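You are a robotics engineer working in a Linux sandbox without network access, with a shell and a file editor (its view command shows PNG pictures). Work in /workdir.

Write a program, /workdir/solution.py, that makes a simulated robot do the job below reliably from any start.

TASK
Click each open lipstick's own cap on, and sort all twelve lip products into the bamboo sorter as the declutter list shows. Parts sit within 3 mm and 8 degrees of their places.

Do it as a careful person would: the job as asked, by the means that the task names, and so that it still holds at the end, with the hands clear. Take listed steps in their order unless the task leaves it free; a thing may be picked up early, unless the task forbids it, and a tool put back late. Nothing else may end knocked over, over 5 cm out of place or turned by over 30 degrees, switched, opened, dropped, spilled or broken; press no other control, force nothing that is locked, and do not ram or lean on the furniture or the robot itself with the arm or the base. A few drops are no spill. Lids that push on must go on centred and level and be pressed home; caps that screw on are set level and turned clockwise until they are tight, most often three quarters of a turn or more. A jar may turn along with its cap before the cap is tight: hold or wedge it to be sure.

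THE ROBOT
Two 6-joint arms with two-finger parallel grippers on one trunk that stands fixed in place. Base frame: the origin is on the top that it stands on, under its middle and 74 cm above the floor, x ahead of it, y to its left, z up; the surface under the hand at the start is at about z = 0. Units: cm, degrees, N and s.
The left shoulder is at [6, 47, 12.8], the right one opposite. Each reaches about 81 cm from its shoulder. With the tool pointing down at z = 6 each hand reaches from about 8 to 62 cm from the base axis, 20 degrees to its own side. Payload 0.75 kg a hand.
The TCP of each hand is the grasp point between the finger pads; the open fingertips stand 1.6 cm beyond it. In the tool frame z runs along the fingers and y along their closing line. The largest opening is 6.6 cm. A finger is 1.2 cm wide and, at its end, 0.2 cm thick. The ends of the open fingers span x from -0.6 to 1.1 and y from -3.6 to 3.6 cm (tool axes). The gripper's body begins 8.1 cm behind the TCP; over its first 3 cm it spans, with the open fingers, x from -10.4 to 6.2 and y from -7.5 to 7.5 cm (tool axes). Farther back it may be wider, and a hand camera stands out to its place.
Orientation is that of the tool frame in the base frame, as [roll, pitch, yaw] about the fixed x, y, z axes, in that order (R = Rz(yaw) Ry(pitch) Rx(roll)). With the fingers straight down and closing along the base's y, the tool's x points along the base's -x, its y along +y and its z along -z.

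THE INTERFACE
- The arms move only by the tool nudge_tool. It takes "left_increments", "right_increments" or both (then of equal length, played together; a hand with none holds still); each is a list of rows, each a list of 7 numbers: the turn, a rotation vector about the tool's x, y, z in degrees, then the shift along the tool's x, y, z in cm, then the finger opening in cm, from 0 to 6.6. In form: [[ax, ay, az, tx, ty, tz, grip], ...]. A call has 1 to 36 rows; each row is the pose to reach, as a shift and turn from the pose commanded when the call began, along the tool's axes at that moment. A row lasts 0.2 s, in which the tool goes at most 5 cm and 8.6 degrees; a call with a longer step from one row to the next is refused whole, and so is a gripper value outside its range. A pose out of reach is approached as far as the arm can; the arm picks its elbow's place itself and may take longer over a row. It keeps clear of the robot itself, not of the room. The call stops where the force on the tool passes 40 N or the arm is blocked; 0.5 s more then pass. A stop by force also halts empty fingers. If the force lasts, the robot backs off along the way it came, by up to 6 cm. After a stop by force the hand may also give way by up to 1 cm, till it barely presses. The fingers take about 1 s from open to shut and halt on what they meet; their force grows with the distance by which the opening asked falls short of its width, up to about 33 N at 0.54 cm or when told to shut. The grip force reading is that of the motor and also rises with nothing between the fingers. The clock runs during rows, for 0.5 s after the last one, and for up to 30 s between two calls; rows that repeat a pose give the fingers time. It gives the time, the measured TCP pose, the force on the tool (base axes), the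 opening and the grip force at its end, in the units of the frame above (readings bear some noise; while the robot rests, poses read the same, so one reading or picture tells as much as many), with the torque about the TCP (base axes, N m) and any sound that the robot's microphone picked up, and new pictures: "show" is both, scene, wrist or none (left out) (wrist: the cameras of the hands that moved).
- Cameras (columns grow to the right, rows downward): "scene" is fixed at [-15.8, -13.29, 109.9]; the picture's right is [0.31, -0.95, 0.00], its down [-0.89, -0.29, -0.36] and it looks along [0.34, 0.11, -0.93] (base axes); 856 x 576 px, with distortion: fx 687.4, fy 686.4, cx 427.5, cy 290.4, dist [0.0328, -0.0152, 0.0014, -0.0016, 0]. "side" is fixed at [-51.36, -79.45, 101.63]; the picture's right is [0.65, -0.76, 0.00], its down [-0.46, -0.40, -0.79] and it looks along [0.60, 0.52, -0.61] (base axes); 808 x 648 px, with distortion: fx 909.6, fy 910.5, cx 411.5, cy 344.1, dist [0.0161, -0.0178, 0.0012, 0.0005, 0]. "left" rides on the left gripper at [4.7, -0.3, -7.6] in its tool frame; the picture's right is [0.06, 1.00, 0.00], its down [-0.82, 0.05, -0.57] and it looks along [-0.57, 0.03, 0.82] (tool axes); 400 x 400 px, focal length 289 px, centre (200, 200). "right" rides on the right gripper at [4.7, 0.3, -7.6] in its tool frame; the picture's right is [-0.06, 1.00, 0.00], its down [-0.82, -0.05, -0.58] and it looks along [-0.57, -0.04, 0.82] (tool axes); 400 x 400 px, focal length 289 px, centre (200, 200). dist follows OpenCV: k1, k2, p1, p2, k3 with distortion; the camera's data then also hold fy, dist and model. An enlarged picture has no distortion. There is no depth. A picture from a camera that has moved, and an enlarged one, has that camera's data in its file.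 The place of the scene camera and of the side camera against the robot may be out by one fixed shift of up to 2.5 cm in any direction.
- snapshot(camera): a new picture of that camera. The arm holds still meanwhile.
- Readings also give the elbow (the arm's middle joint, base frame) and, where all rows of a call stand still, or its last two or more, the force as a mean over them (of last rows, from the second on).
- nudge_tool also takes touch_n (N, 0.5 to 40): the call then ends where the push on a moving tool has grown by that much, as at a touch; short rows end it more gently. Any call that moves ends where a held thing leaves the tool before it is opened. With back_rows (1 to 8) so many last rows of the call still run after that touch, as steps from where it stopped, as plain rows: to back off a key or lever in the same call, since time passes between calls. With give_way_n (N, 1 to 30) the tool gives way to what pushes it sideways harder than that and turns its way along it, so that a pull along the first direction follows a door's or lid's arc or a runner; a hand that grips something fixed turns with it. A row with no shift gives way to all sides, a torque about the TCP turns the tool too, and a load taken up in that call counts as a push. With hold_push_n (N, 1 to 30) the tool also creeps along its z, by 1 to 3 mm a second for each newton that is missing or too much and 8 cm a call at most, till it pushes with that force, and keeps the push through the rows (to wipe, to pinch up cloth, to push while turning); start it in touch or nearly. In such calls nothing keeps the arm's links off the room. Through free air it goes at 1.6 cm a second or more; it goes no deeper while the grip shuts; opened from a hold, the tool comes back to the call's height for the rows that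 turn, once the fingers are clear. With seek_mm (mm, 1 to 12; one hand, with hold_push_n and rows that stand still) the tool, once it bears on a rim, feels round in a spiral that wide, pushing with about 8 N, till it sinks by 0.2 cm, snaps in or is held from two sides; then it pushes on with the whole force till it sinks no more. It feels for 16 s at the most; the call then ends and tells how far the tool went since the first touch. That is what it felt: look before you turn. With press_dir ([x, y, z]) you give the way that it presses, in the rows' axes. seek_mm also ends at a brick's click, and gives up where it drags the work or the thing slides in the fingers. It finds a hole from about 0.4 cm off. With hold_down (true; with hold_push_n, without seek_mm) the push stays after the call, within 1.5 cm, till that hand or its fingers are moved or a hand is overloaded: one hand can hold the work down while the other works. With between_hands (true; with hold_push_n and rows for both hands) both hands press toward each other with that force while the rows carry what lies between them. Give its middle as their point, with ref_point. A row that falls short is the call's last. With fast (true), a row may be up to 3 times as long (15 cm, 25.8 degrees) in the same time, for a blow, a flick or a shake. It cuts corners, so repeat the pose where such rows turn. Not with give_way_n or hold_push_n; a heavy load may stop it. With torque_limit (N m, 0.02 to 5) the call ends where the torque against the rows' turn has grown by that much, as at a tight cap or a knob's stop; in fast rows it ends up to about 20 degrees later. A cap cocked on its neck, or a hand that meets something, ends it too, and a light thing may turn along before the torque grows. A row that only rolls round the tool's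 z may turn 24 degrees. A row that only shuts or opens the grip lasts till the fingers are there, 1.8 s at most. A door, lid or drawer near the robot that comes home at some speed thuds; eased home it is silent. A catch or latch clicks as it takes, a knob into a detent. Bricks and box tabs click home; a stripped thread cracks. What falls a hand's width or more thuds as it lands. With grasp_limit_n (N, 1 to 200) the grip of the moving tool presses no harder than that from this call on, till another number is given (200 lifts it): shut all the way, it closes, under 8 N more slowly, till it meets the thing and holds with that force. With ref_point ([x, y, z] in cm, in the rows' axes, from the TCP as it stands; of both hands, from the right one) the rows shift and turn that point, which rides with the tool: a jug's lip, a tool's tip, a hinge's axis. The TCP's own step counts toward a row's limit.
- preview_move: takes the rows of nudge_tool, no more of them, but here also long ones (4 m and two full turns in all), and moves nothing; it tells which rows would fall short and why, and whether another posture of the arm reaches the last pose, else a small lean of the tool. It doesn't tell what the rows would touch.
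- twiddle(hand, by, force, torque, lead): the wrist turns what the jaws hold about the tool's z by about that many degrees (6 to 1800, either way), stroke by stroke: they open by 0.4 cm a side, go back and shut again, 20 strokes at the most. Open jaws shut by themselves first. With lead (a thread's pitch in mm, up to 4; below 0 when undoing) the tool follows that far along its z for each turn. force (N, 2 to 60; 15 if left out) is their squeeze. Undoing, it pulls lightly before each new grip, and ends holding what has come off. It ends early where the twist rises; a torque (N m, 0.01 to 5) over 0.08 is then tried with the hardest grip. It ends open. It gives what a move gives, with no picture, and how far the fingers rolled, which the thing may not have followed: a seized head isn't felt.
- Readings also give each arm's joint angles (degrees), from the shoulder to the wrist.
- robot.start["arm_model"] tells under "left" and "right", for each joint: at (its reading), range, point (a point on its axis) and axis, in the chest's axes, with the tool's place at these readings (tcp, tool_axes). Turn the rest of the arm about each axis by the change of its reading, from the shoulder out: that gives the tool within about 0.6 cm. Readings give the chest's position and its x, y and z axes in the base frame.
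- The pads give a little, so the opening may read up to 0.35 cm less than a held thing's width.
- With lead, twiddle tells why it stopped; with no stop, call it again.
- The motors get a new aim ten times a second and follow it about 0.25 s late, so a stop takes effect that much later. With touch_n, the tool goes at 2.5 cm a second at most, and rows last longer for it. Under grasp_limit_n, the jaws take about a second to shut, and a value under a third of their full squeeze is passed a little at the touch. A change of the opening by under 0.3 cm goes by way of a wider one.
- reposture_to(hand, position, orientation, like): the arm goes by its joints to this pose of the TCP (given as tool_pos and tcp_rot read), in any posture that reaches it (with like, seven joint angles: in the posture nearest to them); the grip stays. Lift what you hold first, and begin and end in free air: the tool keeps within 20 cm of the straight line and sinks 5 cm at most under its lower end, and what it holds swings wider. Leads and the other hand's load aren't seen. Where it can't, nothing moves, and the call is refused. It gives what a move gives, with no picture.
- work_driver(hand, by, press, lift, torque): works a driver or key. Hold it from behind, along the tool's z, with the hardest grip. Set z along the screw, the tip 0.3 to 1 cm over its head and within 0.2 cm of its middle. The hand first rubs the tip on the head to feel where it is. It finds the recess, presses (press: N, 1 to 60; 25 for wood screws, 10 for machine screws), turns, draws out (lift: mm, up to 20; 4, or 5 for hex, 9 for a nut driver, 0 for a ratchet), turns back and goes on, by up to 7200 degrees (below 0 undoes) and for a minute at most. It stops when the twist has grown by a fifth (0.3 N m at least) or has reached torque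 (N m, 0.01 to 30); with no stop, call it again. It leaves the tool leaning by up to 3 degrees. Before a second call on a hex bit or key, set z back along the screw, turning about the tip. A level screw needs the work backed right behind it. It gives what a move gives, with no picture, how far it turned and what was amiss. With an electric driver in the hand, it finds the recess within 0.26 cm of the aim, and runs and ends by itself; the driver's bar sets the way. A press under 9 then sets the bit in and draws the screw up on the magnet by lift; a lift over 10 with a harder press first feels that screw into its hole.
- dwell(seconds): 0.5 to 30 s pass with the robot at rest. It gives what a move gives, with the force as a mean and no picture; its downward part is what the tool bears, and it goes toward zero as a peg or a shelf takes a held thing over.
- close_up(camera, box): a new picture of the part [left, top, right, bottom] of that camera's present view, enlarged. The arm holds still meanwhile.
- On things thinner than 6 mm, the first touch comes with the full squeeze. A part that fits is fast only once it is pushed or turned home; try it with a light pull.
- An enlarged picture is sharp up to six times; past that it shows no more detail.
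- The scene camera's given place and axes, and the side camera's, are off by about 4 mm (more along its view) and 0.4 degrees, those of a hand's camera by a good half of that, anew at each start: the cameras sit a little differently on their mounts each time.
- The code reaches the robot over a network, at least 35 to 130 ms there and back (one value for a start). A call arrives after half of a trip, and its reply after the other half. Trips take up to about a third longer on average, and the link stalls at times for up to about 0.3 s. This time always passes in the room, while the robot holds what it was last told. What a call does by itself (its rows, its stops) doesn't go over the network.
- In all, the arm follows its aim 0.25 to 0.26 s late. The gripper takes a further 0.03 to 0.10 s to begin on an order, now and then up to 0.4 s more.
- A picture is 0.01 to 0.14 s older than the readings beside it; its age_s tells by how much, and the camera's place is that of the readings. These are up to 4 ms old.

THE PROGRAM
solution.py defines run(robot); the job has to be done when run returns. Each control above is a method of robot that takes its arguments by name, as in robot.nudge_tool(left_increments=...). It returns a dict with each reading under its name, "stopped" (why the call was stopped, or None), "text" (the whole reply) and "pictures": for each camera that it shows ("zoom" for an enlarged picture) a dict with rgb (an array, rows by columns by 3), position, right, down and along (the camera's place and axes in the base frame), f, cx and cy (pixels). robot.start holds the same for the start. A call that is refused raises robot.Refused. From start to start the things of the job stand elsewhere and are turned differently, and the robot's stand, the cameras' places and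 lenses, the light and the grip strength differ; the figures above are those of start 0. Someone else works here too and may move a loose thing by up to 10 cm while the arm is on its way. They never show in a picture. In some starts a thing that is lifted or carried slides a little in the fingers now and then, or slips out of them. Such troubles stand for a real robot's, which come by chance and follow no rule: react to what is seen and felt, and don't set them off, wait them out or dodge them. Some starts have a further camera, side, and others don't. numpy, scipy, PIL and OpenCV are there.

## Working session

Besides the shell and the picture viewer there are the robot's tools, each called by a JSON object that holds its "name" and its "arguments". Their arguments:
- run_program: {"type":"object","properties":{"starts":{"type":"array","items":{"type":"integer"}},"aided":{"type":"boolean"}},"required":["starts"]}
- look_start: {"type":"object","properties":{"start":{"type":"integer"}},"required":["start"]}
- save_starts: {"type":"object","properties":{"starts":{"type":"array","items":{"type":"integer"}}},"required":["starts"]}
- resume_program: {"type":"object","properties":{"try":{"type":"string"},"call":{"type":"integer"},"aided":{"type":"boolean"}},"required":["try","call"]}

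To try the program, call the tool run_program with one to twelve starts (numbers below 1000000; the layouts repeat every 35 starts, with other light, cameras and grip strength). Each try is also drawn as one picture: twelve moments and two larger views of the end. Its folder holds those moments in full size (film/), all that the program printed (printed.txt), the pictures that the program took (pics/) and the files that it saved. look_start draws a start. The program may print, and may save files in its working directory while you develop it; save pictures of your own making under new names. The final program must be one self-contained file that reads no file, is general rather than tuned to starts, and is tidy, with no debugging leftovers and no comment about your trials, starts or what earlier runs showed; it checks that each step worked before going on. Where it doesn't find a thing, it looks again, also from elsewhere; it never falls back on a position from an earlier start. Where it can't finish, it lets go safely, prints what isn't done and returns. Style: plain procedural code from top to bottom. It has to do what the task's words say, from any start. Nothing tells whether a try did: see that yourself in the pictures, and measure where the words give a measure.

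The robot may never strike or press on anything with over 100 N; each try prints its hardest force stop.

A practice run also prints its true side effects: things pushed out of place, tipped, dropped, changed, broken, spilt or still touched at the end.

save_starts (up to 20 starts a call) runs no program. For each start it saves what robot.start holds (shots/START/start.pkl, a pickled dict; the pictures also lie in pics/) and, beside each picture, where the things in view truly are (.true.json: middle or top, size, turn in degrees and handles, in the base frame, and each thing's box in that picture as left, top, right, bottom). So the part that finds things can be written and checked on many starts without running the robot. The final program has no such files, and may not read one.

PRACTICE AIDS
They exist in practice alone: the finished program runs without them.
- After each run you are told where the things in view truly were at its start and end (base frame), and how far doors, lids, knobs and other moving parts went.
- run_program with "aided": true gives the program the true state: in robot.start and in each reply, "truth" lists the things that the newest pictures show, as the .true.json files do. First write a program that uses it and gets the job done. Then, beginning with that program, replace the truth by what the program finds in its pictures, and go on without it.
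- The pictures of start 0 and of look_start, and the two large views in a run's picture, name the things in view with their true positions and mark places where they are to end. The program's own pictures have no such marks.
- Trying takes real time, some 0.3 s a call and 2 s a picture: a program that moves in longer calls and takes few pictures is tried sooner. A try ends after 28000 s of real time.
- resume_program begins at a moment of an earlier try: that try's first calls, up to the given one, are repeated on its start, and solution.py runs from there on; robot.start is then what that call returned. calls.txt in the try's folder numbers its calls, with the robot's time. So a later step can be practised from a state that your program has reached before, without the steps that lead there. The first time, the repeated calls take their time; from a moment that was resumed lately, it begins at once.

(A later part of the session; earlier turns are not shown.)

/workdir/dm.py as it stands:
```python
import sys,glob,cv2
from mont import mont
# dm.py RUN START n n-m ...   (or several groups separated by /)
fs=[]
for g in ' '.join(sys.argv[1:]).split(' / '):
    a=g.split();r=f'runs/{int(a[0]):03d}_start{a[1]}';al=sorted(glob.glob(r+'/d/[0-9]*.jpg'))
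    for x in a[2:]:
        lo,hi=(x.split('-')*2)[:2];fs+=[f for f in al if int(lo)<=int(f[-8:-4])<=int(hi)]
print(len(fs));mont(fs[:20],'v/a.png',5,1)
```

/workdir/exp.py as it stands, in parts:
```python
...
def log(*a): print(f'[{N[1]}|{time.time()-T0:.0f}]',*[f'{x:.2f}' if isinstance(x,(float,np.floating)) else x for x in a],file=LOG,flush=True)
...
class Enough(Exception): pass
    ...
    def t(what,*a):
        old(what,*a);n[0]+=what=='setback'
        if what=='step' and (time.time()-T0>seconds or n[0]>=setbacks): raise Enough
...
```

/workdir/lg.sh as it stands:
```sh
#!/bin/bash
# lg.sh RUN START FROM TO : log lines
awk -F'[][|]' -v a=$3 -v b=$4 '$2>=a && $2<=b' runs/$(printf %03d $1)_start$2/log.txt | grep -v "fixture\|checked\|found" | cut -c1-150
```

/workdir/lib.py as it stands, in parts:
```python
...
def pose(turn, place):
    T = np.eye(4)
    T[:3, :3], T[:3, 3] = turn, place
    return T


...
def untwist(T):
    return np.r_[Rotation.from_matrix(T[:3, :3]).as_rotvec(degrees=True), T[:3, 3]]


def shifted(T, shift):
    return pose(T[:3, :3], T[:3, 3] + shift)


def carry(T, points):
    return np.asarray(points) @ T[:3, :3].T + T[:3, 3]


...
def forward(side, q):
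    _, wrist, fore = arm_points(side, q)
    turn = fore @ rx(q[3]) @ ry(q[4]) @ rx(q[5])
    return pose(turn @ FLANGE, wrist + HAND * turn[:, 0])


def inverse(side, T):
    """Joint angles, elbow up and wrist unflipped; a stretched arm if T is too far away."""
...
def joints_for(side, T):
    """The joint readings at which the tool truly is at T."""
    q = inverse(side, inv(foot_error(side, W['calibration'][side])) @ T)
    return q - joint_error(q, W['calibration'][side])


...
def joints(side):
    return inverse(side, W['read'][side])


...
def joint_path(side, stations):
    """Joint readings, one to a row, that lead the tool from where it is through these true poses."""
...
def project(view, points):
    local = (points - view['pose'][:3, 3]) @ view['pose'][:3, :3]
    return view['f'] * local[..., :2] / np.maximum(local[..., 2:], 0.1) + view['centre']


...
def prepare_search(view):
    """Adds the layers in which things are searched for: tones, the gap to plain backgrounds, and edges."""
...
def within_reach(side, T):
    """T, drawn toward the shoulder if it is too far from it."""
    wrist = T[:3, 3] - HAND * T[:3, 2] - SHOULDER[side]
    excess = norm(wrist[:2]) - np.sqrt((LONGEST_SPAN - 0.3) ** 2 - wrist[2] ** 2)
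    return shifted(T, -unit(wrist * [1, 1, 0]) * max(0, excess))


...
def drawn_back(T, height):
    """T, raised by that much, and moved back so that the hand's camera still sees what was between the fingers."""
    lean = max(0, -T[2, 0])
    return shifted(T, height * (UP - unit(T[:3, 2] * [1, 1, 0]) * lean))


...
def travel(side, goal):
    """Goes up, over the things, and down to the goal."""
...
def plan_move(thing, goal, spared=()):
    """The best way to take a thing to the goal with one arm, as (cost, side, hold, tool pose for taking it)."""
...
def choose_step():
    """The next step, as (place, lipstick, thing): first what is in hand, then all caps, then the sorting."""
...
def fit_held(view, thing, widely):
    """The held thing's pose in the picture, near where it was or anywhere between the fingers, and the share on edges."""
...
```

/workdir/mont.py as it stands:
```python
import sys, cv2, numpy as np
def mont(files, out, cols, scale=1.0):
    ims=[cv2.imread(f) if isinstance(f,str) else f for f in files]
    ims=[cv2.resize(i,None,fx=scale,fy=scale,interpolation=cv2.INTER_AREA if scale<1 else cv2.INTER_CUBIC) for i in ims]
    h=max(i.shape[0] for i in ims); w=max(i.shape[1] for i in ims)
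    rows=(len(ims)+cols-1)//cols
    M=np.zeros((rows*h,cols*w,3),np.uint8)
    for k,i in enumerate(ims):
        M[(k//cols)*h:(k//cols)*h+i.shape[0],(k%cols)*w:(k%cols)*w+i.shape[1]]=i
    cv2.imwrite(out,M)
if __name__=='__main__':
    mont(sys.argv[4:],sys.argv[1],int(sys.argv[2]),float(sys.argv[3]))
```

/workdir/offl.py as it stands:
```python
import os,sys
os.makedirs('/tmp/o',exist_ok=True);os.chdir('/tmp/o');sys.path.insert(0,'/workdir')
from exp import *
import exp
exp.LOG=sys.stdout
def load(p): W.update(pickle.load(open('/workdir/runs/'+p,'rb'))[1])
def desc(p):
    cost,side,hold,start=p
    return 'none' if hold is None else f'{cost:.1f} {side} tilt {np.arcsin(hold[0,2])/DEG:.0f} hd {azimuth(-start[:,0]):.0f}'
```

```bash
cd /workdir && export OMP_NUM_THREADS=1 OPENBLAS_NUM_THREADS=1; cat > t_gz.py <<'E'
from offl import *
import glob,re
exp.LOG=open('/dev/null','w')
_fs=lib.fit_shape
MODE=[0]
def fs(view,shape,T,frame,spread,reach):
    if MODE[0]: spread=[*spread[:5],0.002]
    return _fs(view,shape,T,frame,spread,reach)
lib.fit_shape=fs
for r in sys.argv[1:]:
  run=glob.glob(f'/workdir/runs/{r}')[0];W.update(pickle.load(open(sorted(glob.glob(run+'/s[0-9]*.pkl'))[0],'rb'))[1]);seqs=[];lastloc=None
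  for line in open(run+'/log.txt'):
    if ' locate ' in line: lastloc=line
    if ' width ' in line: seqs.append([' 0.3 ] moved' in lastloc])
    m=re.match(r'\[(\d+)\|\d+\] held (aqua|ruby|amber)',line)
    if m: seqs[-1].append(int(m[1]))
  for bug,*seq in seqs:
    if not seq: continue
    out=['','']
    for i,n in enumerate(seq[:11]):
        v=pickle.load(open(f'{run}/d/{n:04d}.pkl','rb'));v['log']=np.log(v['rgb'].astype(np.float32)+6);t=v['thing'];prepare_search(v)
        if i==0: ih0=shifted(t['in_hand'],-0.3*bug*v['tool'][2,:3]);ih=[ih0,ih0]
        for k in (0,1):
            MODE[0]=k;t['in_hand']=ih[k];T,sh=fit_held(v,t,False);ih[k]=inv(v['tool'])@T
            c=untwist(pose(np.eye(3),-GRIP)@ih[k]@inv(ih0)@pose(np.eye(3),GRIP))
            out[k]+=f"{sh*100:3.0f} x{c[3]*100:3.0f} z{c[5]*100:3.0f} a{c[1]:2.0f} |"
    print(r,seq[0],t['name'][4:9],'capnear' if ih0[0,0]>0 else 'clearnear');print(' ',out[0]);print(' ',out[1],flush=True)
E
(python3 t_gz.py 043_start149 043_start150 043_start152 043_start147 > /tmp/a.txt 2>&1 & python3 t_gz.py 036_start80 036_start59 040_start151 040_start173 > /tmp/b.txt 2>&1; wait); cat /tmp/a.txt /tmp/b.txt
```

```text
043_start149 291 KEEP  capnear
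   76 x-10 z 24 a 1 |
   60 x -5 z  0 a-1 |
043_start149 312 KEEP  clearnear
   80 x-12 z-23 a 2 | 83 x-22 z-18 a 2 | 82 x-15 z-29 a 3 | 75 x -7 z-13 a 2 |
   68 x -7 z  0 a-1 | 68 x -7 z  0 a-1 | 74 x -3 z  0 a-2 | 65 x -8 z  0 a 1 |
043_start149 338 MAYBE capnear
   76 x -2 z 25 a-1 | 77 x-14 z 18 a 1 | 79 x-14 z 17 a 1 | 77 x-14 z 13 a 0 | 76 x-14 z 17 a 1 | 74 x-15 z 19 a 1 | 77 x-15 z 19 a 1 | 76 x-15 z 20 a 1 | 79 x-14 z 17 a 1 | 79 x-15 z 18 a 1 | 78 x-15 z 19 a 1 |
   67 x -8 z  0 a-2 | 71 x -9 z  0 a-2 | 75 x -7 z -0 a-2 | 72 x -8 z  0 a 1 | 78 x -6 z  0 a 2 | 71 x-18 z  1 a 3 | 81 x -7 z  1 a 2 | 76 x-13 z  0 a 1 | 75 x-12 z  0 a-0 | 80 x -6 z  1 a 2 | 79 x -6 z  1 a 2 |
043_start149 467 MAYBE clearnear
   83 x-16 z-25 a 2 | 78 x-16 z-27 a 2 | 80 x-15 z-27 a 2 | 77 x -7 z -9 a 1 |
   68 x -8 z -0 a-1 | 69 x -7 z -0 a-1 | 77 x -7 z -0 a-1 | 79 x -9 z -0 a 0 |
043_start149 495 GIVE  capnear
   74 x -3 z 11 a-0 | 80 x -3 z 10 a-1 | 76 x -4 z 11 a-1 | 71 x -4 z 14 a-1 | 74 x -4 z 11 a-1 | 83 x-15 z  3 a 1 | 82 x-15 z  3 a 1 | 77 x -3 z  8 a-0 | 72 x -3 z  9 a-0 | 73 x -3 z  8 a-0 | 70 x -4 z 10 a-0 |
   73 x -2 z  0 a-0 | 81 x -3 z  0 a 0 | 72 x -3 z  0 a 0 | 71 x-15 z  1 a 2 | 63 x-15 z  0 a 2 | 79 x-14 z  0 a 2 | 79 x-15 z  0 a 2 | 78 x-15 z  0 a 2 | 72 x-15 z  0 a 2 | 74 x -3 z  1 a 0 | 65 x -3 z  0 a-1 |
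043_start149 707 GIVE  capnear
   73 x-21 z 12 a-1 | 85 x-20 z 12 a-1 | 73 x-20 z 12 a-1 | 76 x-19 z  6 a-2 | 82 x-20 z 10 a-1 | 86 x-20 z 12 a-1 | 82 x-20 z  8 a-2 | 77 x-22 z -4 a 0 | 79 x-21 z-11 a-0 | 83 x-22 z -0 a 0 | 82 x-21 z -6 a 1 |
   62 x-19 z  0 a-1 | 77 x-19 z -0 a-2 | 74 x-22 z  1 a 0 | 70 x-22 z  0 a 0 | 79 x-23 z  0 a-0 | 77 x-22 z  0 a 0 | 72 x-22 z -0 a-1 | 75 x-22 z  0 a-0 | 81 x-22 z  0 a 0 | 83 x-22 z  0 a 0 | 74 x-22 z  0 a 0 |
043_start150 355 MAYBE capnear
   80 x  7 z  9 a-1 | 78 x  5 z 11 a-1 | 78 x  6 z 11 a-1 | 78 x  6 z 11 a-1 | 79 x  6 z 10 a-1 | 79 x 10 z  4 a-0 |
   77 x  3 z  0 a 1 | 78 x 10 z  0 a-0 | 77 x 11 z  0 a 0 | 75 x 10 z  0 a-0 | 76 x 10 z  0 a-0 | 78 x 10 z  0 a-0 |
043_start150 387 GIVE  clearnear
   79 x  9 z-29 a 2 | 73 x  9 z-34 a 3 | 66 x  9 z-36 a 3 | 71 x  9 z-36 a 3 | 71 x 13 z-46 a 2 | 75 x 20 z-33 a-1 | 72 x 38 z-42 a-2 | 78 x 49 z-56 a-0 | 84 x 50 z-59 a-0 | 84 x 50 z-58 a-0 | 72 x 52 z-61 a-3 |
   66 x 18 z  1 a-2 | 62 x 18 z  1 a-3 | 59 x 18 z  1 a-2 | 64 x 18 z  1 a-2 | 68 x 19 z  1 a-4 | 67 x 19 z  2 a-5 | 62 x 19 z  2 a-5 | 67 x 19 z  1 a-4 | 68 x 19 z  1 a-4 | 68 x 19 z  1 a-4 | 69 x 10 z  2 a-7 |
043_start150 514 GIVE  clearnear
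   80 x-16 z -3 a 0 | 73 x-16 z -5 a 0 | 74 x-16 z -7 a 0 | 72 x-16 z -7 a 0 | 69 x-14 z-13 a 1 |
   77 x-16 z  0 a 0 | 68 x-17 z -0 a-0 | 71 x-17 z -0 a-0 | 70 x-17 z -0 a-0 | 72 x-11 z  0 a-0 |
043_start150 868 KEEP  capnear
   51 x 26 z-23 a 2 | 64 x 28 z-41 a 2 | 57 x 24 z-44 a 2 | 60 x 30 z-35 a 2 | 65 x 27 z-35 a 2 | 57 x 26 z-37 a 1 | 55 x 27 z-34 a 2 | 65 x 22 z-32 a 2 | 57 x 28 z-38 a 1 | 58 x 27 z-37 a 1 | 64 x 37 z-32 a 3 |
   43 x  4 z -0 a 0 | 52 x 22 z -0 a 1 | 47 x 22 z -0 a 2 | 50 x 23 z -0 a 2 | 61 x 17 z  0 a-0 | 49 x 25 z -0 a 1 | 48 x 23 z -0 a 2 | 57 x 23 z -0 a 2 | 49 x 30 z -1 a 3 | 48 x 28 z -1 a 3 | 56 x 24 z -0 a 2 |
043_start152 256 KEEP  clearnear
   73 x -2 z -2 a-1 | 80 x-14 z-19 a 2 | 79 x-15 z-19 a 2 | 70 x-14 z-18 a 2 | 74 x  3 z-36 a 4 |
   70 x -2 z -0 a-1 | 67 x -3 z -0 a-1 | 70 x -2 z -0 a-1 | 66 x -2 z -0 a-1 | 67 x -3 z  0 a 1 |
043_start152 283 MAYBE capnear
   79 x  2 z  2 a-2 | 75 x  0 z  2 a-1 | 77 x  0 z  2 a-1 | 72 x  1 z  0 a-1 |
   77 x  2 z  0 a-1 | 75 x  1 z  0 a-1 | 76 x  1 z  0 a-1 | 72 x  1 z  0 a-1 |
043_start152 307 GIVE  capnear
   76 x  5 z  1 a 0 | 74 x  5 z -1 a 0 | 74 x  7 z-32 a-0 | 77 x  8 z-36 a-0 | 71 x  7 z-36 a-0 | 76 x  6 z-31 a-1 | 75 x  7 z-35 a-0 |
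   76 x  5 z -0 a 0 | 75 x  5 z -0 a 0 | 68 x  5 z -0 a 0 | 65 x  4 z -0 a 0 | 65 x  4 z -0 a 0 | 69 x  5 z -0 a 0 | 57 x  4 z -0 a 0 |
043_start152 358 GIVE  capnear
   74 x -8 z -1 a 0 | 85 x -6 z 15 a 1 | 83 x -7 z 16 a 1 | 82 x -9 z  3 a 2 | 80 x-14 z -9 a 3 |
   74 x -9 z  0 a 0 | 86 x -9 z  1 a 2 | 82 x -9 z  1 a 3 | 81 x -9 z  1 a 2 | 75 x -8 z  1 a 1 |
043_start147 276 KEEP  clearnear
   77 x-13 z -2 a 0 | 70 x-10 z  0 a 0 | 69 x -9 z -2 a 0 | 79 x-14 z -6 a 1 | 73 x-13 z-10 a 1 |
   77 x -5 z -0 a-1 | 70 x -7 z  0 a-0 | 70 x-20 z  0 a 1 | 78 x-29 z  1 a 2 | 74 x-26 z  1 a 1 |
043_start147 307 MAYBE clearnear
   70 x-14 z -5 a-1 | 77 x-25 z-10 a 1 | 74 x-24 z-14 a 1 | 77 x-17 z-24 a 1 |
   69 x -4 z -0 a-2 | 66 x -9 z -0 a-2 | 72 x-10 z -0 a-2 | 70 x-10 z -0 a-2 |
043_start147 331 GIVE  clearnear
   84 x-15 z  2 a 2 | 71 x-18 z  4 a 2 | 69 x -9 z -6 a 3 | 72 x-10 z -5 a 3 | 77 x-11 z -9 a 5 |
   84 x-15 z  1 a 3 | 73 x-16 z  1 a 3 | 71 x-16 z  1 a 3 | 75 x-16 z  1 a 3 | 69 x -8 z  1 a 4 |
036_start80 363 MAYBE capnear
   75 x  1 z  2 a 0 | 81 x  3 z 13 a-1 | 81 x  4 z  8 a-2 | 82 x  3 z 14 a-2 | 73 x  8 z 15 a-1 |
   75 x  1 z -0 a 1 | 83 x  1 z  0 a 0 | 75 x 10 z  0 a-1 | 82 x  9 z  1 a-4 | 74 x  9 z  1 a-4 |
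036_start80 388 GIVE  clearnear
   81 x 10 z-13 a 1 | 78 x  9 z-25 a 1 | 73 x 11 z-31 a 3 | 83 x 11 z-33 a 3 |
   63 x-23 z  1 a 2 | 68 x-23 z  0 a 2 | 67 x-23 z  1 a 2 | 58 x-22 z  1 a 3 |
036_start80 704 KEEP  capnear
   67 x-16 z -4 a-2 | 75 x -8 z-33 a 2 | 75 x -8 z-35 a 2 | 77 x -9 z-33 a 2 | 80 x  0 z-47 a-1 | 80 x -5 z-37 a-1 | 78 x -5 z-36 a-1 | 77 x -5 z-37 a-1 | 80 x  1 z-48 a-1 | 81 x -5 z-36 a-1 | 80 x -0 z-45 a-1 |
   60 x-17 z  0 a 0 | 68 x-29 z -0 a-0 | 72 x-29 z -0 a-0 | 73 x-30 z -0 a-0 | 72 x-34 z -1 a-2 | 68 x-27 z -2 a-3 | 68 x-16 z -2 a-4 | 68 x-13 z -2 a-3 | 71 x-16 z -2 a-4 | 70 x-16 z -2 a-4 | 66 x-16 z -2 a-4 |
036_start80 819 KEEP  clearnear
   86 x-11 z-24 a 2 | 89 x-11 z-22 a 2 | 84 x -9 z-28 a 2 | 89 x-10 z-29 a 4 |
   68 x -1 z -0 a-1 | 66 x -2 z -0 a-1 | 70 x -2 z -0 a-1 | 72 x -3 z -0 a 0 |
036_start59 430 MAYBE clearnear
   82 x  2 z-11 a 1 | 79 x  2 z-18 a 2 | 79 x  5 z-27 a 3 | 77 x  5 z-27 a 3 | 74 x  5 z-29 a 3 | 75 x  5 z-27 a 3 | 79 x  4 z-22 a 2 | 80 x  3 z-13 a 1 | 78 x  2 z-16 a 2 | 76 x  7 z-31 a 3 | 80 x 10 z-22 a 1 |
   75 x -1 z -0 a-0 | 74 x -2 z -0 a 0 | 68 x 11 z  0 a-1 | 66 x 11 z  0 a-1 | 76 x 11 z  0 a-1 | 67 x 11 z  0 a-1 | 77 x -2 z  0 a-0 | 66 x  2 z  0 a 0 | 70 x 11 z  1 a-1 | 67 x 11 z  1 a-1 | 68 x 11 z  0 a-1 |
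036_start59 555 MAYBE capnear
   78 x-11 z -2 a 1 | 75 x -9 z  8 a-0 | 81 x -4 z  0 a-2 | 77 x -2 z-10 a-3 |
   78 x -1 z -0 a-0 | 80 x -8 z  0 a-1 | 80 x -4 z  0 a-2 | 65 x -2 z  0 a-2 |
036_start59 583 GIVE  capnear
   75 x  3 z  5 a-1 | 85 x 10 z -5 a-0 | 78 x 10 z -7 a-0 | 79 x 10 z -8 a-1 | 72 x 10 z -4 a-1 |
   77 x -0 z -0 a 0 | 78 x  9 z  0 a-1 | 69 x  9 z  0 a-0 | 75 x  9 z  0 a-0 | 70 x  9 z  0 a-2 |
036_start59 932 KEEP  clearnear
   84 x -9 z-13 a 1 | 84 x -5 z-18 a 1 | 81 x -5 z-19 a 1 | 80 x -5 z-17 a 1 | 72 x-21 z -9 a 2 |
   74 x -8 z -0 a-1 | 75 x-24 z  0 a 1 | 74 x-23 z  0 a 1 | 76 x-23 z  0 a 1 | 73 x-23 z  0 a 1 |
036_start59 970 KEEP  capnear
   86 x -8 z 22 a-2 | 87 x -8 z 26 a-2 | 83 x -8 z 33 a-2 | 80 x -2 z 15 a 0 |
   73 x-10 z  0 a 2 | 76 x-10 z  0 a 2 | 76 x-10 z  0 a 2 | 73 x-10 z  1 a 2 |
040_start151 348 KEEP  clearnear
   83 x-13 z-14 a 1 | 80 x-10 z-24 a 2 | 81 x -8 z-27 a 3 | 89 x -9 z-27 a 3 |
   79 x -3 z -0 a-1 | 72 x -3 z -0 a-1 | 70 x -3 z -0 a-1 | 77 x -4 z -0 a 0 |
040_start151 376 MAYBE clearnear
   79 x -6 z 14 a-0 | 76 x-18 z  4 a 1 | 66 x-19 z 10 a 1 | 60 x-19 z  9 a 1 | 64 x -6 z 11 a 0 | 63 x -7 z 14 a-0 | 65 x-19 z 10 a 1 | 65 x-20 z  7 a 2 | 69 x-20 z  8 a 2 | 62 x -7 z 15 a-0 | 63 x -7 z 12 a 0 |
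   84 x-10 z -0 a 2 | 70 x-11 z  0 a 2 | 67 x-11 z -0 a 2 | 58 x-10 z -0 a 2 | 67 x  5 z  0 a 0 | 59 x -8 z  1 a 1 | 63 x-20 z  1 a 2 | 60 x-16 z  1 a 2 | 64 x -8 z  1 a 1 | 66 x -8 z  1 a 1 | 63 x-18 z  2 a 2 |
040_start151 417 GIVE  clearnear
   70 x  4 z -1 a-1 | 76 x -8 z-13 a 1 | 67 x  3 z-15 a 1 | 71 x-10 z-15 a 2 | 68 x-10 z-15 a 2 | 67 x  3 z-17 a 1 | 65 x  3 z-16 a 1 | 69 x -5 z-21 a-2 |
   68 x  4 z  0 a-1 | 59 x  3 z  0 a-1 | 64 x  3 z  0 a-0 | 60 x  3 z  0 a-0 | 72 x -9 z  0 a 1 | 68 x -9 z  0 a 1 | 63 x -9 z  0 a 1 | 59 x -6 z -1 a-4 |
040_start173 337 KEEP  clearnear
   76 x -2 z -4 a 1 | 75 x -1 z -2 a 1 | 74 x  2 z -8 a 1 | 84 x  5 z -8 a-2 | 78 x-10 z -2 a-1 | 79 x-10 z -1 a-1 | 80 x -9 z -3 a-1 | 81 x  4 z-15 a-0 |
   75 x -3 z -0 a 1 | 74 x -1 z -0 a 1 | 73 x -1 z -0 a 1 | 73 x-10 z -0 a-1 | 77 x-10 z -0 a-1 | 79 x-10 z -0 a-1 | 80 x-10 z -0 a-1 | 71 x-10 z -0 a-0 |
040_start173 377 KEEP  capnear
   79 x -9 z 18 a 1 | 77 x-10 z 28 a 1 | 69 x-10 z 26 a 1 | 73 x -9 z 18 a 0 |
   62 x -7 z  0 a 0 | 65 x -7 z  0 a-0 | 65 x -7 z -0 a-0 | 63 x -7 z -0 a-0 |
040_start173 396 KEEP  capnear
   81 x -1 z 16 a-0 | 75 x -9 z 30 a-2 | 69 x -9 z 32 a-1 | 60 x -1 z 12 a-1 | 71 x -2 z 17 a 0 | 69 x -2 z 19 a-0 |
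   71 x-10 z  0 a-0 | 70 x-10 z  0 a 0 | 73 x-10 z  0 a 1 | 63 x -2 z -1 a-4 | 76 x 11 z -1 a 1 | 63 x  9 z -1 a 1 |
040_start173 422 MAYBE clearnear
   79 x  0 z-27 a 0 | 71 x -1 z-26 a 0 | 66 x -1 z-25 a 0 | 66 x -0 z-27 a 0 |
   69 x -6 z -0 a-2 | 64 x-23 z  1 a-1 | 63 x-23 z  1 a-1 | 62 x -6 z  0 a-2 |
040_start173 450 GIVE  clearnear
   83 x -3 z  2 a 2 | 72 x -2 z  1 a 2 | 72 x  8 z -9 a 3 | 74 x  7 z -9 a 3 | 77 x  9 z-14 a 5 |
   84 x -2 z  0 a 2 | 70 x -2 z  0 a 2 | 66 x 11 z  0 a 2 | 73 x -6 z  0 a 4 | 70 x -4 z  1 a 5 |
```

```bash
cd /workdir && export OMP_NUM_THREADS=1 OPENBLAS_NUM_THREADS=1; cat > t_gv.py <<'E'
from offl import *
ims=[]
for run,n in (('043_start149',467),('040_start151',348),('036_start80',819),('043_start149',338),('040_start173',377),('043_start152',283)):
    v=pickle.load(open(f'/workdir/runs/{run}/d/{n:04d}.pkl','rb'));T=v['T']
    xs=np.arange(-5.2,5.2,1/180);ys=np.arange(-1.1,1.1,1/100)
    P=np.stack(np.meshgrid(xs,ys,[1.64]),-1)[:,:,0]
    px=project(v,carry(T,P)).astype(np.float32)
    im=cv2.remap(v['rgb'],px,None,cv2.INTER_CUBIC);im=np.clip(im*1.5,0,255).astype(np.uint8)
    for x in (-4.56,-4.27,1.03,1.25,4.56): im[:12,int((x+5.2)*180)]=255;im[-12:,int((x+5.2)*180)]=255
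    for y in (-.82,-.67,.67,.82): im[int((y+1.1)*100),::12]=(0,255,255)
    ims.append(im)
cv2.imwrite('/workdir/v/a.png',np.vstack(ims)[:,:,::-1])
E
python3 t_gv.py
```

```text
(no output)
```

View /workdir/v/a.png

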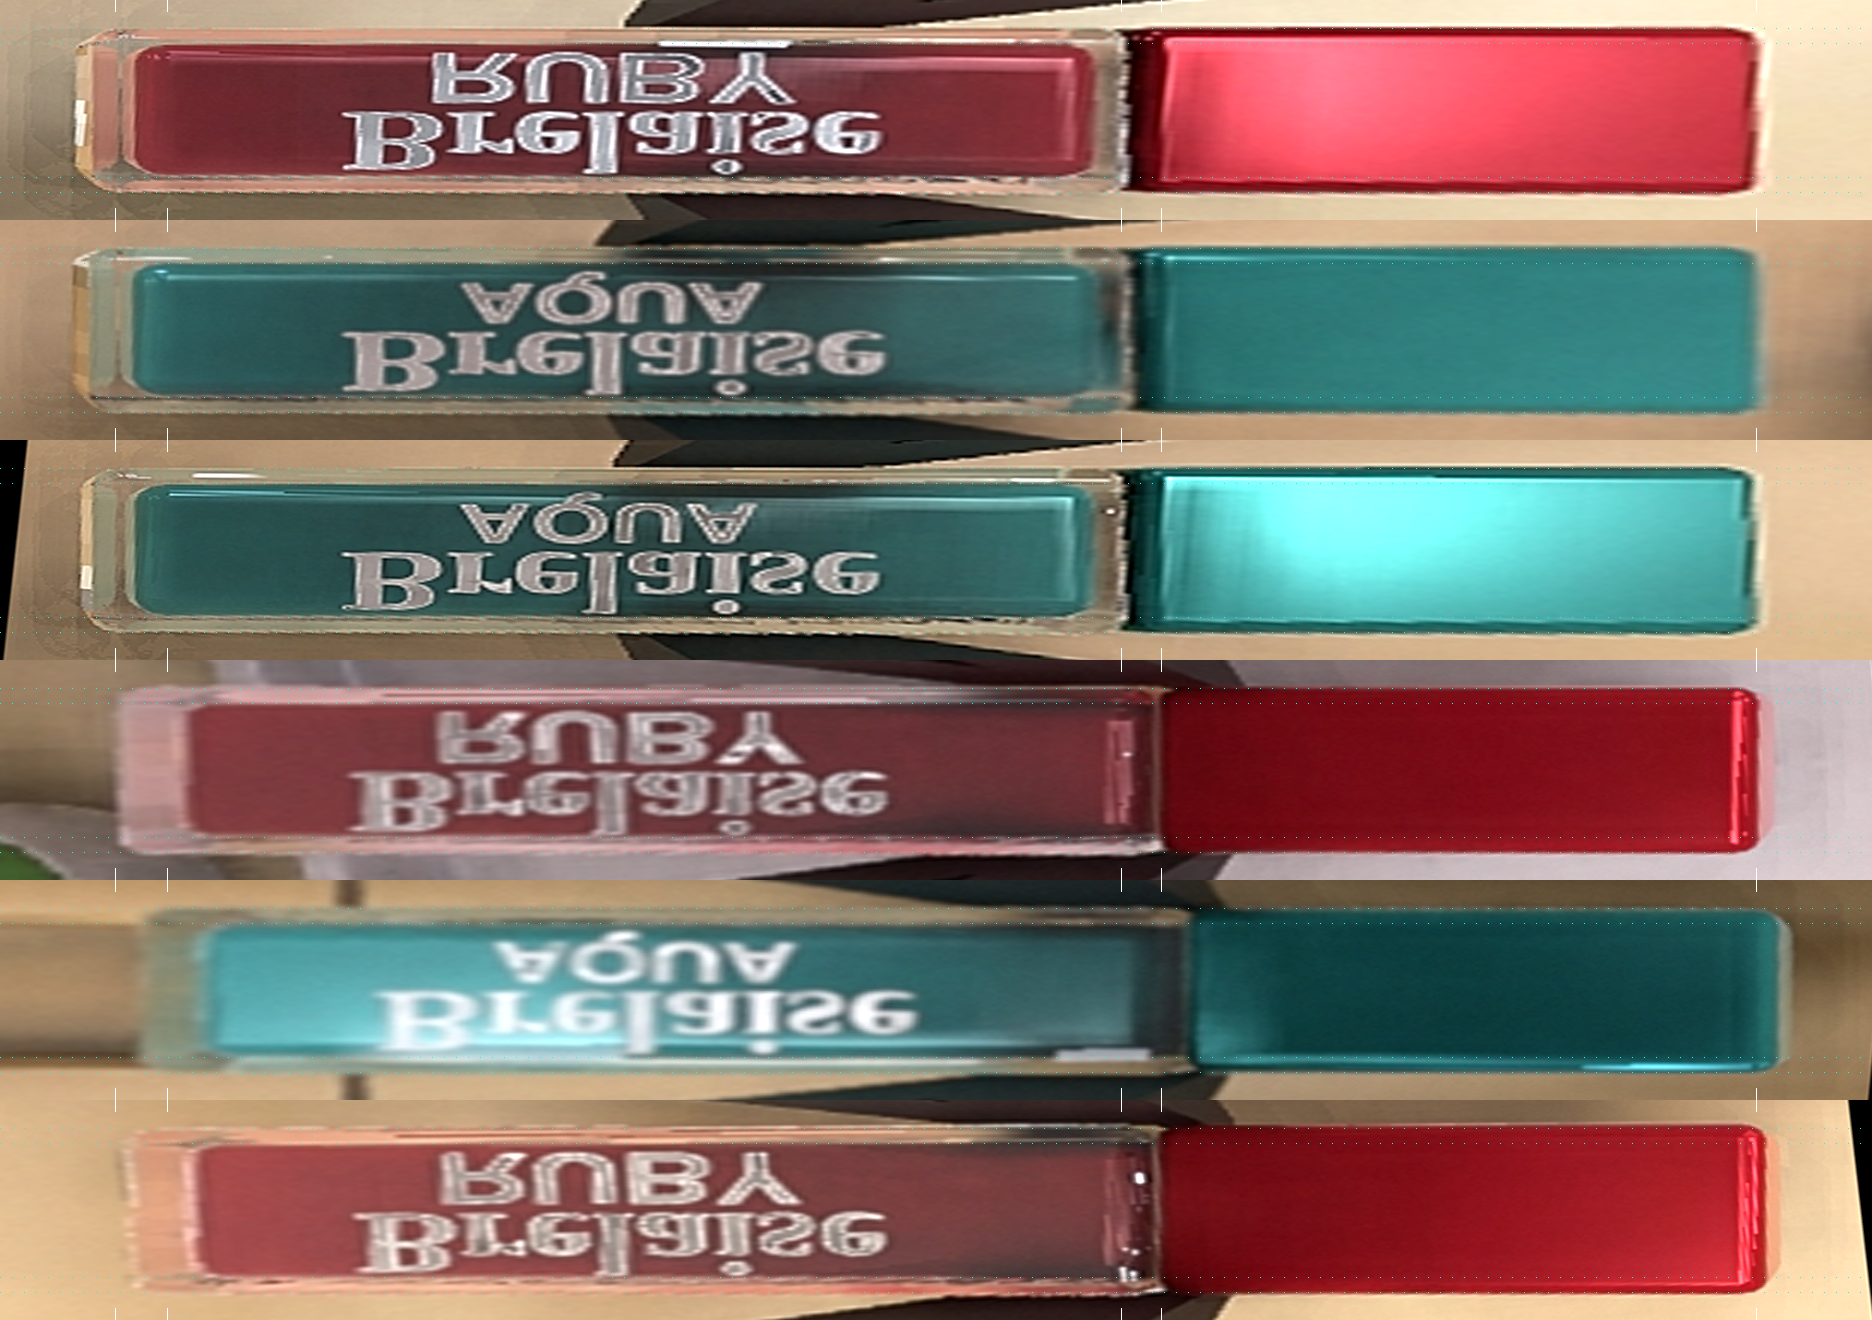

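```bash
cd /workdir && export OMP_NUM_THREADS=1 OPENBLAS_NUM_THREADS=1; ./lg.sh 43 150 839 860; grep -h " hollow " runs/04[03]_*/log.txt runs/036_*/log.txt | awk '{print $NF}' | sort -n | head -30 | tr '\n' ' '; echo; awk '$1>=494 && $1<=501' runs/043_start152/joints.txt; sed -n 495,501p runs/043_start152/calls.txt; python3 dm.py 43 150 821 842 178 198
```

```text
[839|3214] == plan tangerine 1.07 left -> [ 34.95 -11.6    0.8 ]
[841|3238] held tangerine 0.88 0.79 change [-0.23 -1.17  0.12  0.05 -0.02 -0.08]
[841|3238] askew [ 0.52  0.36 -0.  ]
[842|3240] hollow [ 0.01 -0.   -0.75  0.07 -0.17  0.02] 0.94 47
[845|3249] held tangerine 0.88 0.75 change [-0.02  0.28  0.02 -0.02  0.01  0.04]
[845|3249] lined up [0.05 0.   0.02] 0.32
[846|3251] hollow [ 0.01 -0.01 -0.68  0.03 -0.15  0.03] 0.98 42
[847|3252] push [-0.09  0.13 -2.36] 0.03
[848|3254] push [-0.08  0.03 -1.76] 0.00
[849|3255] push [-0.05 -0.05 -1.03] 0.00
[850|3257] push [-0.08  0.05 -0.74] 0.13
[851|3258] push [-0.09  0.07 -0.41] 0.23
[852|3260] push [-0.09  0.09 -0.14] 0.33
[853|3262] held tangerine 0.85 0.76 change [ 0.04  0.14 -0.02 -0.1   0.02  0.14]
[853|3262] down [-0.15  0.27 -0.06] 0.28
[856|3268] locate tangerine 0.96 0.63 [ 35.1  -11.84   0.83] moved [ 0.11 -0.09  0.  ]
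[856|3302] == plan aqua 16.11 right tilt 22.00 heading 87.62 [ 19.83 -48.15   2.56] -> [25.53 10.99  2.35]
[859|3348] locate aqua 0.81 0.60 [ 18.93 -47.43   0.  ] moved [-0.05 -0.02  0.  ]
36 42 43 44 44 45 45 47 48 50 51 51 51 53 55 56 59 59 61 62 63 65 66 66 68 70 70 70 70 71 
494 left swing 756.0 -51.71 28.6 66.89 -1.97 86.23 -8.99 -51.84 30.64 67.68 -2.03 86.11 -8.87 0.2 -1.7 -2.7 2.95
496 left swing 762.1 0.0 -13.66 84.03 0.24 110.9 -0.09 -0.5 -12.47 83.82 0.29 111.25 -0.49 5.5 -0.8 4.5 2.95
498 right swing 764.2 -12.33 -9.26 64.82 -4.33 125.78 -2.15 -12.33 -8.93 64.98 -4.3 125.7 -2.14 1.4 0.4 3.7 3.19
500 left set_opening 766.2 -0.5 -12.89 83.83 0.29 111.25 -0.49 -0.5 -12.48 83.92 0.29 111.26 -0.49 1.7 -0.8 1.8 3.53
495 756.1 s close_up
496 762.1 s nudge_tool
497 763.5 s nudge_tool
498 764.2 s reposture_to
499 765.0 s reposture_to
500 766.2 s nudge_tool
501 767.0 s reposture_to
4
```

View /workdir/v/a.png

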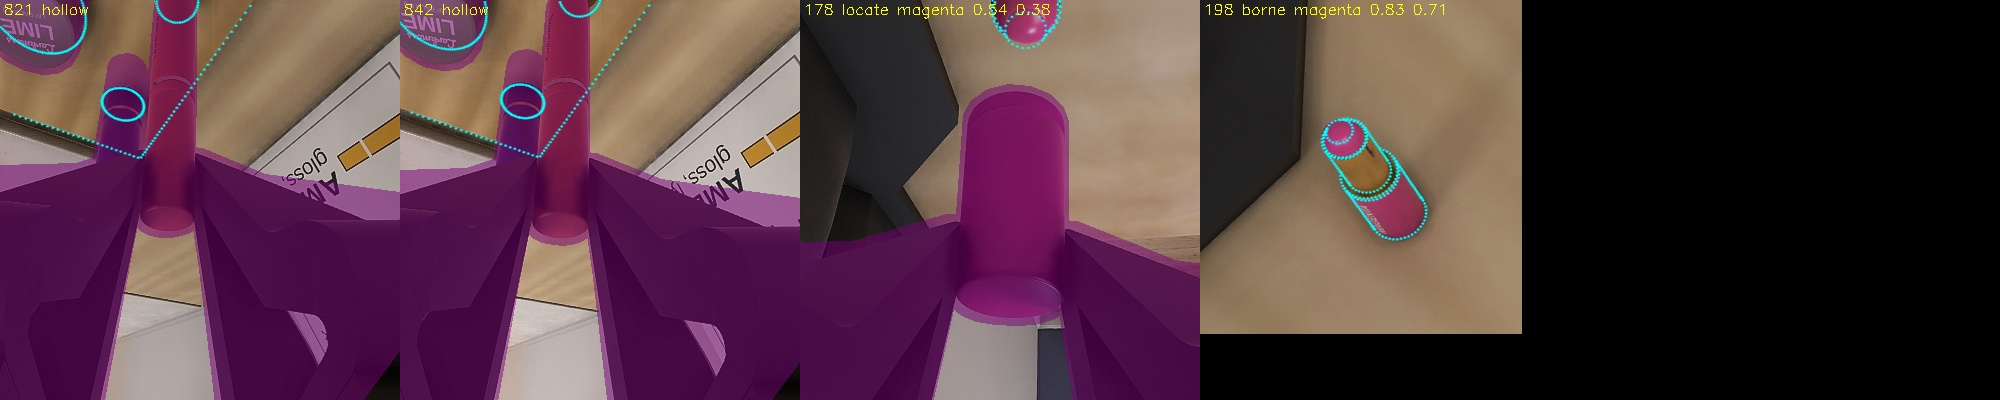

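```bash
cd /workdir && export OMP_NUM_THREADS=1 OPENBLAS_NUM_THREADS=1; ./lg.sh 43 150 198 216; cat > t_nf.py <<'E'
from offl import *
load('043_start152/s495.pkl')
lib.permitted=lambda *a:True
place,lip,thing=choose_step();plan=plan_move(thing,place,());print(desc(plan));start=plan[3];side='right'
print('read',joints(side)/DEG,'aim',inverse(side,W['aim'][side])/DEG)
def sw(side,stations):
    for T in stations: print(T[:3,3],joints_for(side,T)/DEG)
    print(len(joint_path(side,stations)));print(joint_path(side,stations)[:8]/DEG)
lib.swing=sw
travel(side, within_reach(side, drawn_back(start, TRAVEL_HEIGHT + 1 - start[2, 3])))
print(forward(side,np.array([-12.33,-8.93,64.98,-4.3,125.7,-2.14])*DEG))
E
python3 t_nf.py; awk '$2=="right"' runs/043_start152/joints.txt | awk '$1>440 && $1<512'
```

```text
[198|743] borne magenta 0.83 0.71 [10.96 32.48  0.  ] 
[198|743] == plan magentaC 1.33 left -> [10.96 32.48  3.6 ]
[201|766] held magentaC 0.84 0.91 change [ 0.02 -0.04 -0.02  0.01  0.   -0.01]
[201|766] askew [-0.41 -0.52  0.  ]
[202|767] locate magenta 0.55 0.41 [10.61 32.44  0.  ] moved [-0.35 -0.04  0.  ]
[205|775] held magentaC 0.76 0.88 change [-0.01 -0.03  0.02  0.   -0.   -0.  ]
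[205|775] lined up [ 0.03 -0.02  0.02] 0.66
[206|776] locate magenta 0.79 0.61 [10.71 32.4   0.  ] moved [ 0.1  -0.04  0.  ]
[208|780] held magentaC 0.78 0.88 change [ 0.02  0.07 -0.01 -0.    0.    0.01]
[208|780] lined up [ 0.11  0.07 -0.06] 0.62
[209|782] push [-0.04  0.02 -3.38] 0.00
[210|784] push [-0.03 -0.09 -2.91] 0.00
[211|785] push [-0.05 -0.08 -2.34] 0.00
[212|786] push [-0.06 -0.06 -1.84] 0.00
[213|788] push [-0.1  -0.06 -1.27] 0.00
[214|789] push [-0.1  -0.04 -0.75] 0.00
[215|791] push [-0.05 -0.13 -0.3 ] 0.00
[216|792] !! nudge_tool None snap
[216|792] push [-0.1  -0.07  0.  ] 0.00
0.3 right tilt 12 hd 72
read [-12.37 -10.87  74.13  -3.87 119.    -1.55] aim [-12.94 -13.81  84.75  -3.29 110.63  -1.44]
[ 31.61 -53.84  36.9 ] [-12.37 -10.87  74.13  -3.87 119.    -1.55]
[ 31.61 -53.84  36.9 ] [-12.37 -10.87  74.13  -3.87 119.    -1.55]
[16.55  0.64 13.5 ] [77.87 20.15 81.88 -3.88 68.75  3.  ]
[16.55  0.64 13.5 ] [77.87 20.15 81.88 -3.88 68.75  3.  ]
[16.55  0.64 12.  ] [77.88 20.81 83.8  -3.9  66.17  3.05]
36
[[-12.37 -10.87  74.13  -3.87 119.    -1.55]
 [-12.37 -10.87  74.13  -3.87 119.    -1.55]
 [-12.37 -10.87  74.13  -3.87 119.    -1.55]
 [ -9.46  -9.86  74.38  -3.87 117.38  -1.4 ]
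 [ -6.55  -8.86  74.63  -3.87 115.76  -1.25]
 [ -3.63  -7.86  74.88  -3.87 114.14  -1.11]
 [ -0.72  -6.86  75.13  -3.87 112.52  -0.96]
 [  2.19  -5.86  75.38  -3.87 110.9   -0.81]]
[[ -0.98   0.22  -0.04  30.67]
 [  0.22   0.97  -0.05 -53.64]
 [  0.03  -0.06  -1.    40.17]
 [  0.     0.     0.     1.  ]]
441 right swing 678.1 62.09 37.17 60.81 -3.28 84.64 17.62 62.43 38.75 55.51 -3.58 91.29 17.63 1.2 1.6 -3.5 4.47
443 right swing 683.6 90.29 -7.06 119.98 -2.36 69.74 2.49 90.64 -8.84 114.7 -2.63 77.46 2.91 0.5 0.5 1.8 4.77
445 right swing 686.1 89.81 -0.87 127.36 -2.31 56.17 2.25 90.03 -4.25 123.46 -2.34 64.26 2.55 -0.7 0.7 2.6 4.77
447 right close_in 688.2 89.43 4.65 129.64 -2.59 48.36 2.3 89.63 0.1 126.6 -2.55 56.77 2.53 0.7 -0.2 3.3 4.77
448 right close_in 690.0 89.83 4.96 129.59 -2.57 48.11 2.7 90.13 0.39 126.64 -2.53 56.45 2.93 1.3 0.1 2.5 4.77
449 right sink 691.3 89.83 7.95 130.6 -2.75 44.12 2.96 90.15 2.9 128.05 -2.67 52.43 3.08 -0.7 0.2 3.0 4.77
450 right set_opening 692.7 89.83 7.95 130.6 -2.75 44.12 2.96 90.14 2.96 128.09 -2.68 52.34 2.98 -0.5 1.4 6.4 3.47
451 right swing 694.5 89.94 -1.79 125.17 -2.81 58.9 2.94 90.23 -3.89 121.68 -2.67 66.72 2.98 0.6 0.2 -5.1 3.47
453 right swing 700.5 53.52 15.5 98.71 -3.49 68.03 9.11 53.99 13.21 95.01 -3.86 74.6 9.63 1.3 0.5 2.7 3.47
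456 right close_in 703.0 53.41 20.57 101.32 -3.73 60.35 9.54 53.81 17.37 98.58 -4.07 66.87 9.92 0.5 0.0 2.5 3.47
457 right close_in 704.8 53.64 20.66 101.55 -3.73 60.05 9.79 54.02 17.18 99.15 -4.07 66.51 10.16 0.3 0.7 2.4 3.47
458 right close_in 706.6 53.65 20.82 101.33 -3.73 60.11 9.8 53.69 17.61 98.84 -4.01 66.76 9.79 -0.6 -0.9 1.8 3.47
459 right close_in 708.4 53.97 20.87 100.96 -3.7 60.45 10.08 54.08 17.84 98.36 -3.98 67.04 10.14 -0.9 -0.9 1.4 3.47
462 right sink 709.9 53.97 21.37 101.27 -3.74 59.64 10.14 54.22 18.21 98.47 -4.03 66.37 10.35 0.9 0.1 2.4 3.47
463 right sink 710.6 53.93 21.74 101.79 -3.77 58.75 10.17 54.01 18.2 99.2 -3.99 65.42 10.29 -0.5 -1.1 5.6 3.47
464 right sink 711.4 53.95 22.21 102.14 -3.8 57.92 10.25 54.08 18.81 99.68 -4.09 64.55 10.35 1.4 0.1 2.7 3.47
466 right set_opening 713.2 53.95 22.21 102.14 -3.8 57.92 10.25 54.27 18.87 99.74 -4.1 64.35 10.66 0.2 -0.1 2.6 4.46
467 right swing 715.0 54.1 15.34 96.95 -3.89 69.14 10.25 54.57 14.52 93.65 -4.2 75.47 10.44 0.9 0.7 -3.7 4.46
469 right swing 722.0 -12.94 -13.81 84.75 -3.29 110.63 -1.44 -12.41 -10.53 73.84 -3.76 119.16 -1.54 4.9 -2.0 5.4 4.46
498 right swing 764.2 -12.33 -9.26 64.82 -4.33 125.78 -2.15 -12.33 -8.93 64.98 -4.3 125.7 -2.14 1.4 0.4 3.7 3.19
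502 right set_opening 768.1 -12.36 -9.27 64.95 -4.32 125.77 -2.08 -12.36 -8.93 65.07 -4.29 125.71 -2.07 3.0 0.0 4.4 3.76
503 right swing 770.7 -12.94 -13.81 84.75 -3.29 110.63 -0.85 -12.81 -12.95 84.91 -3.39 110.85 -0.52 4.8 -0.8 4.2 3.76
510 right swing 786.2 77.48 31.75 65.58 -2.5 85.47 2.37 77.65 32.22 65.65 -2.57 85.64 2.55 0.8 0.8 2.8 3.18
```

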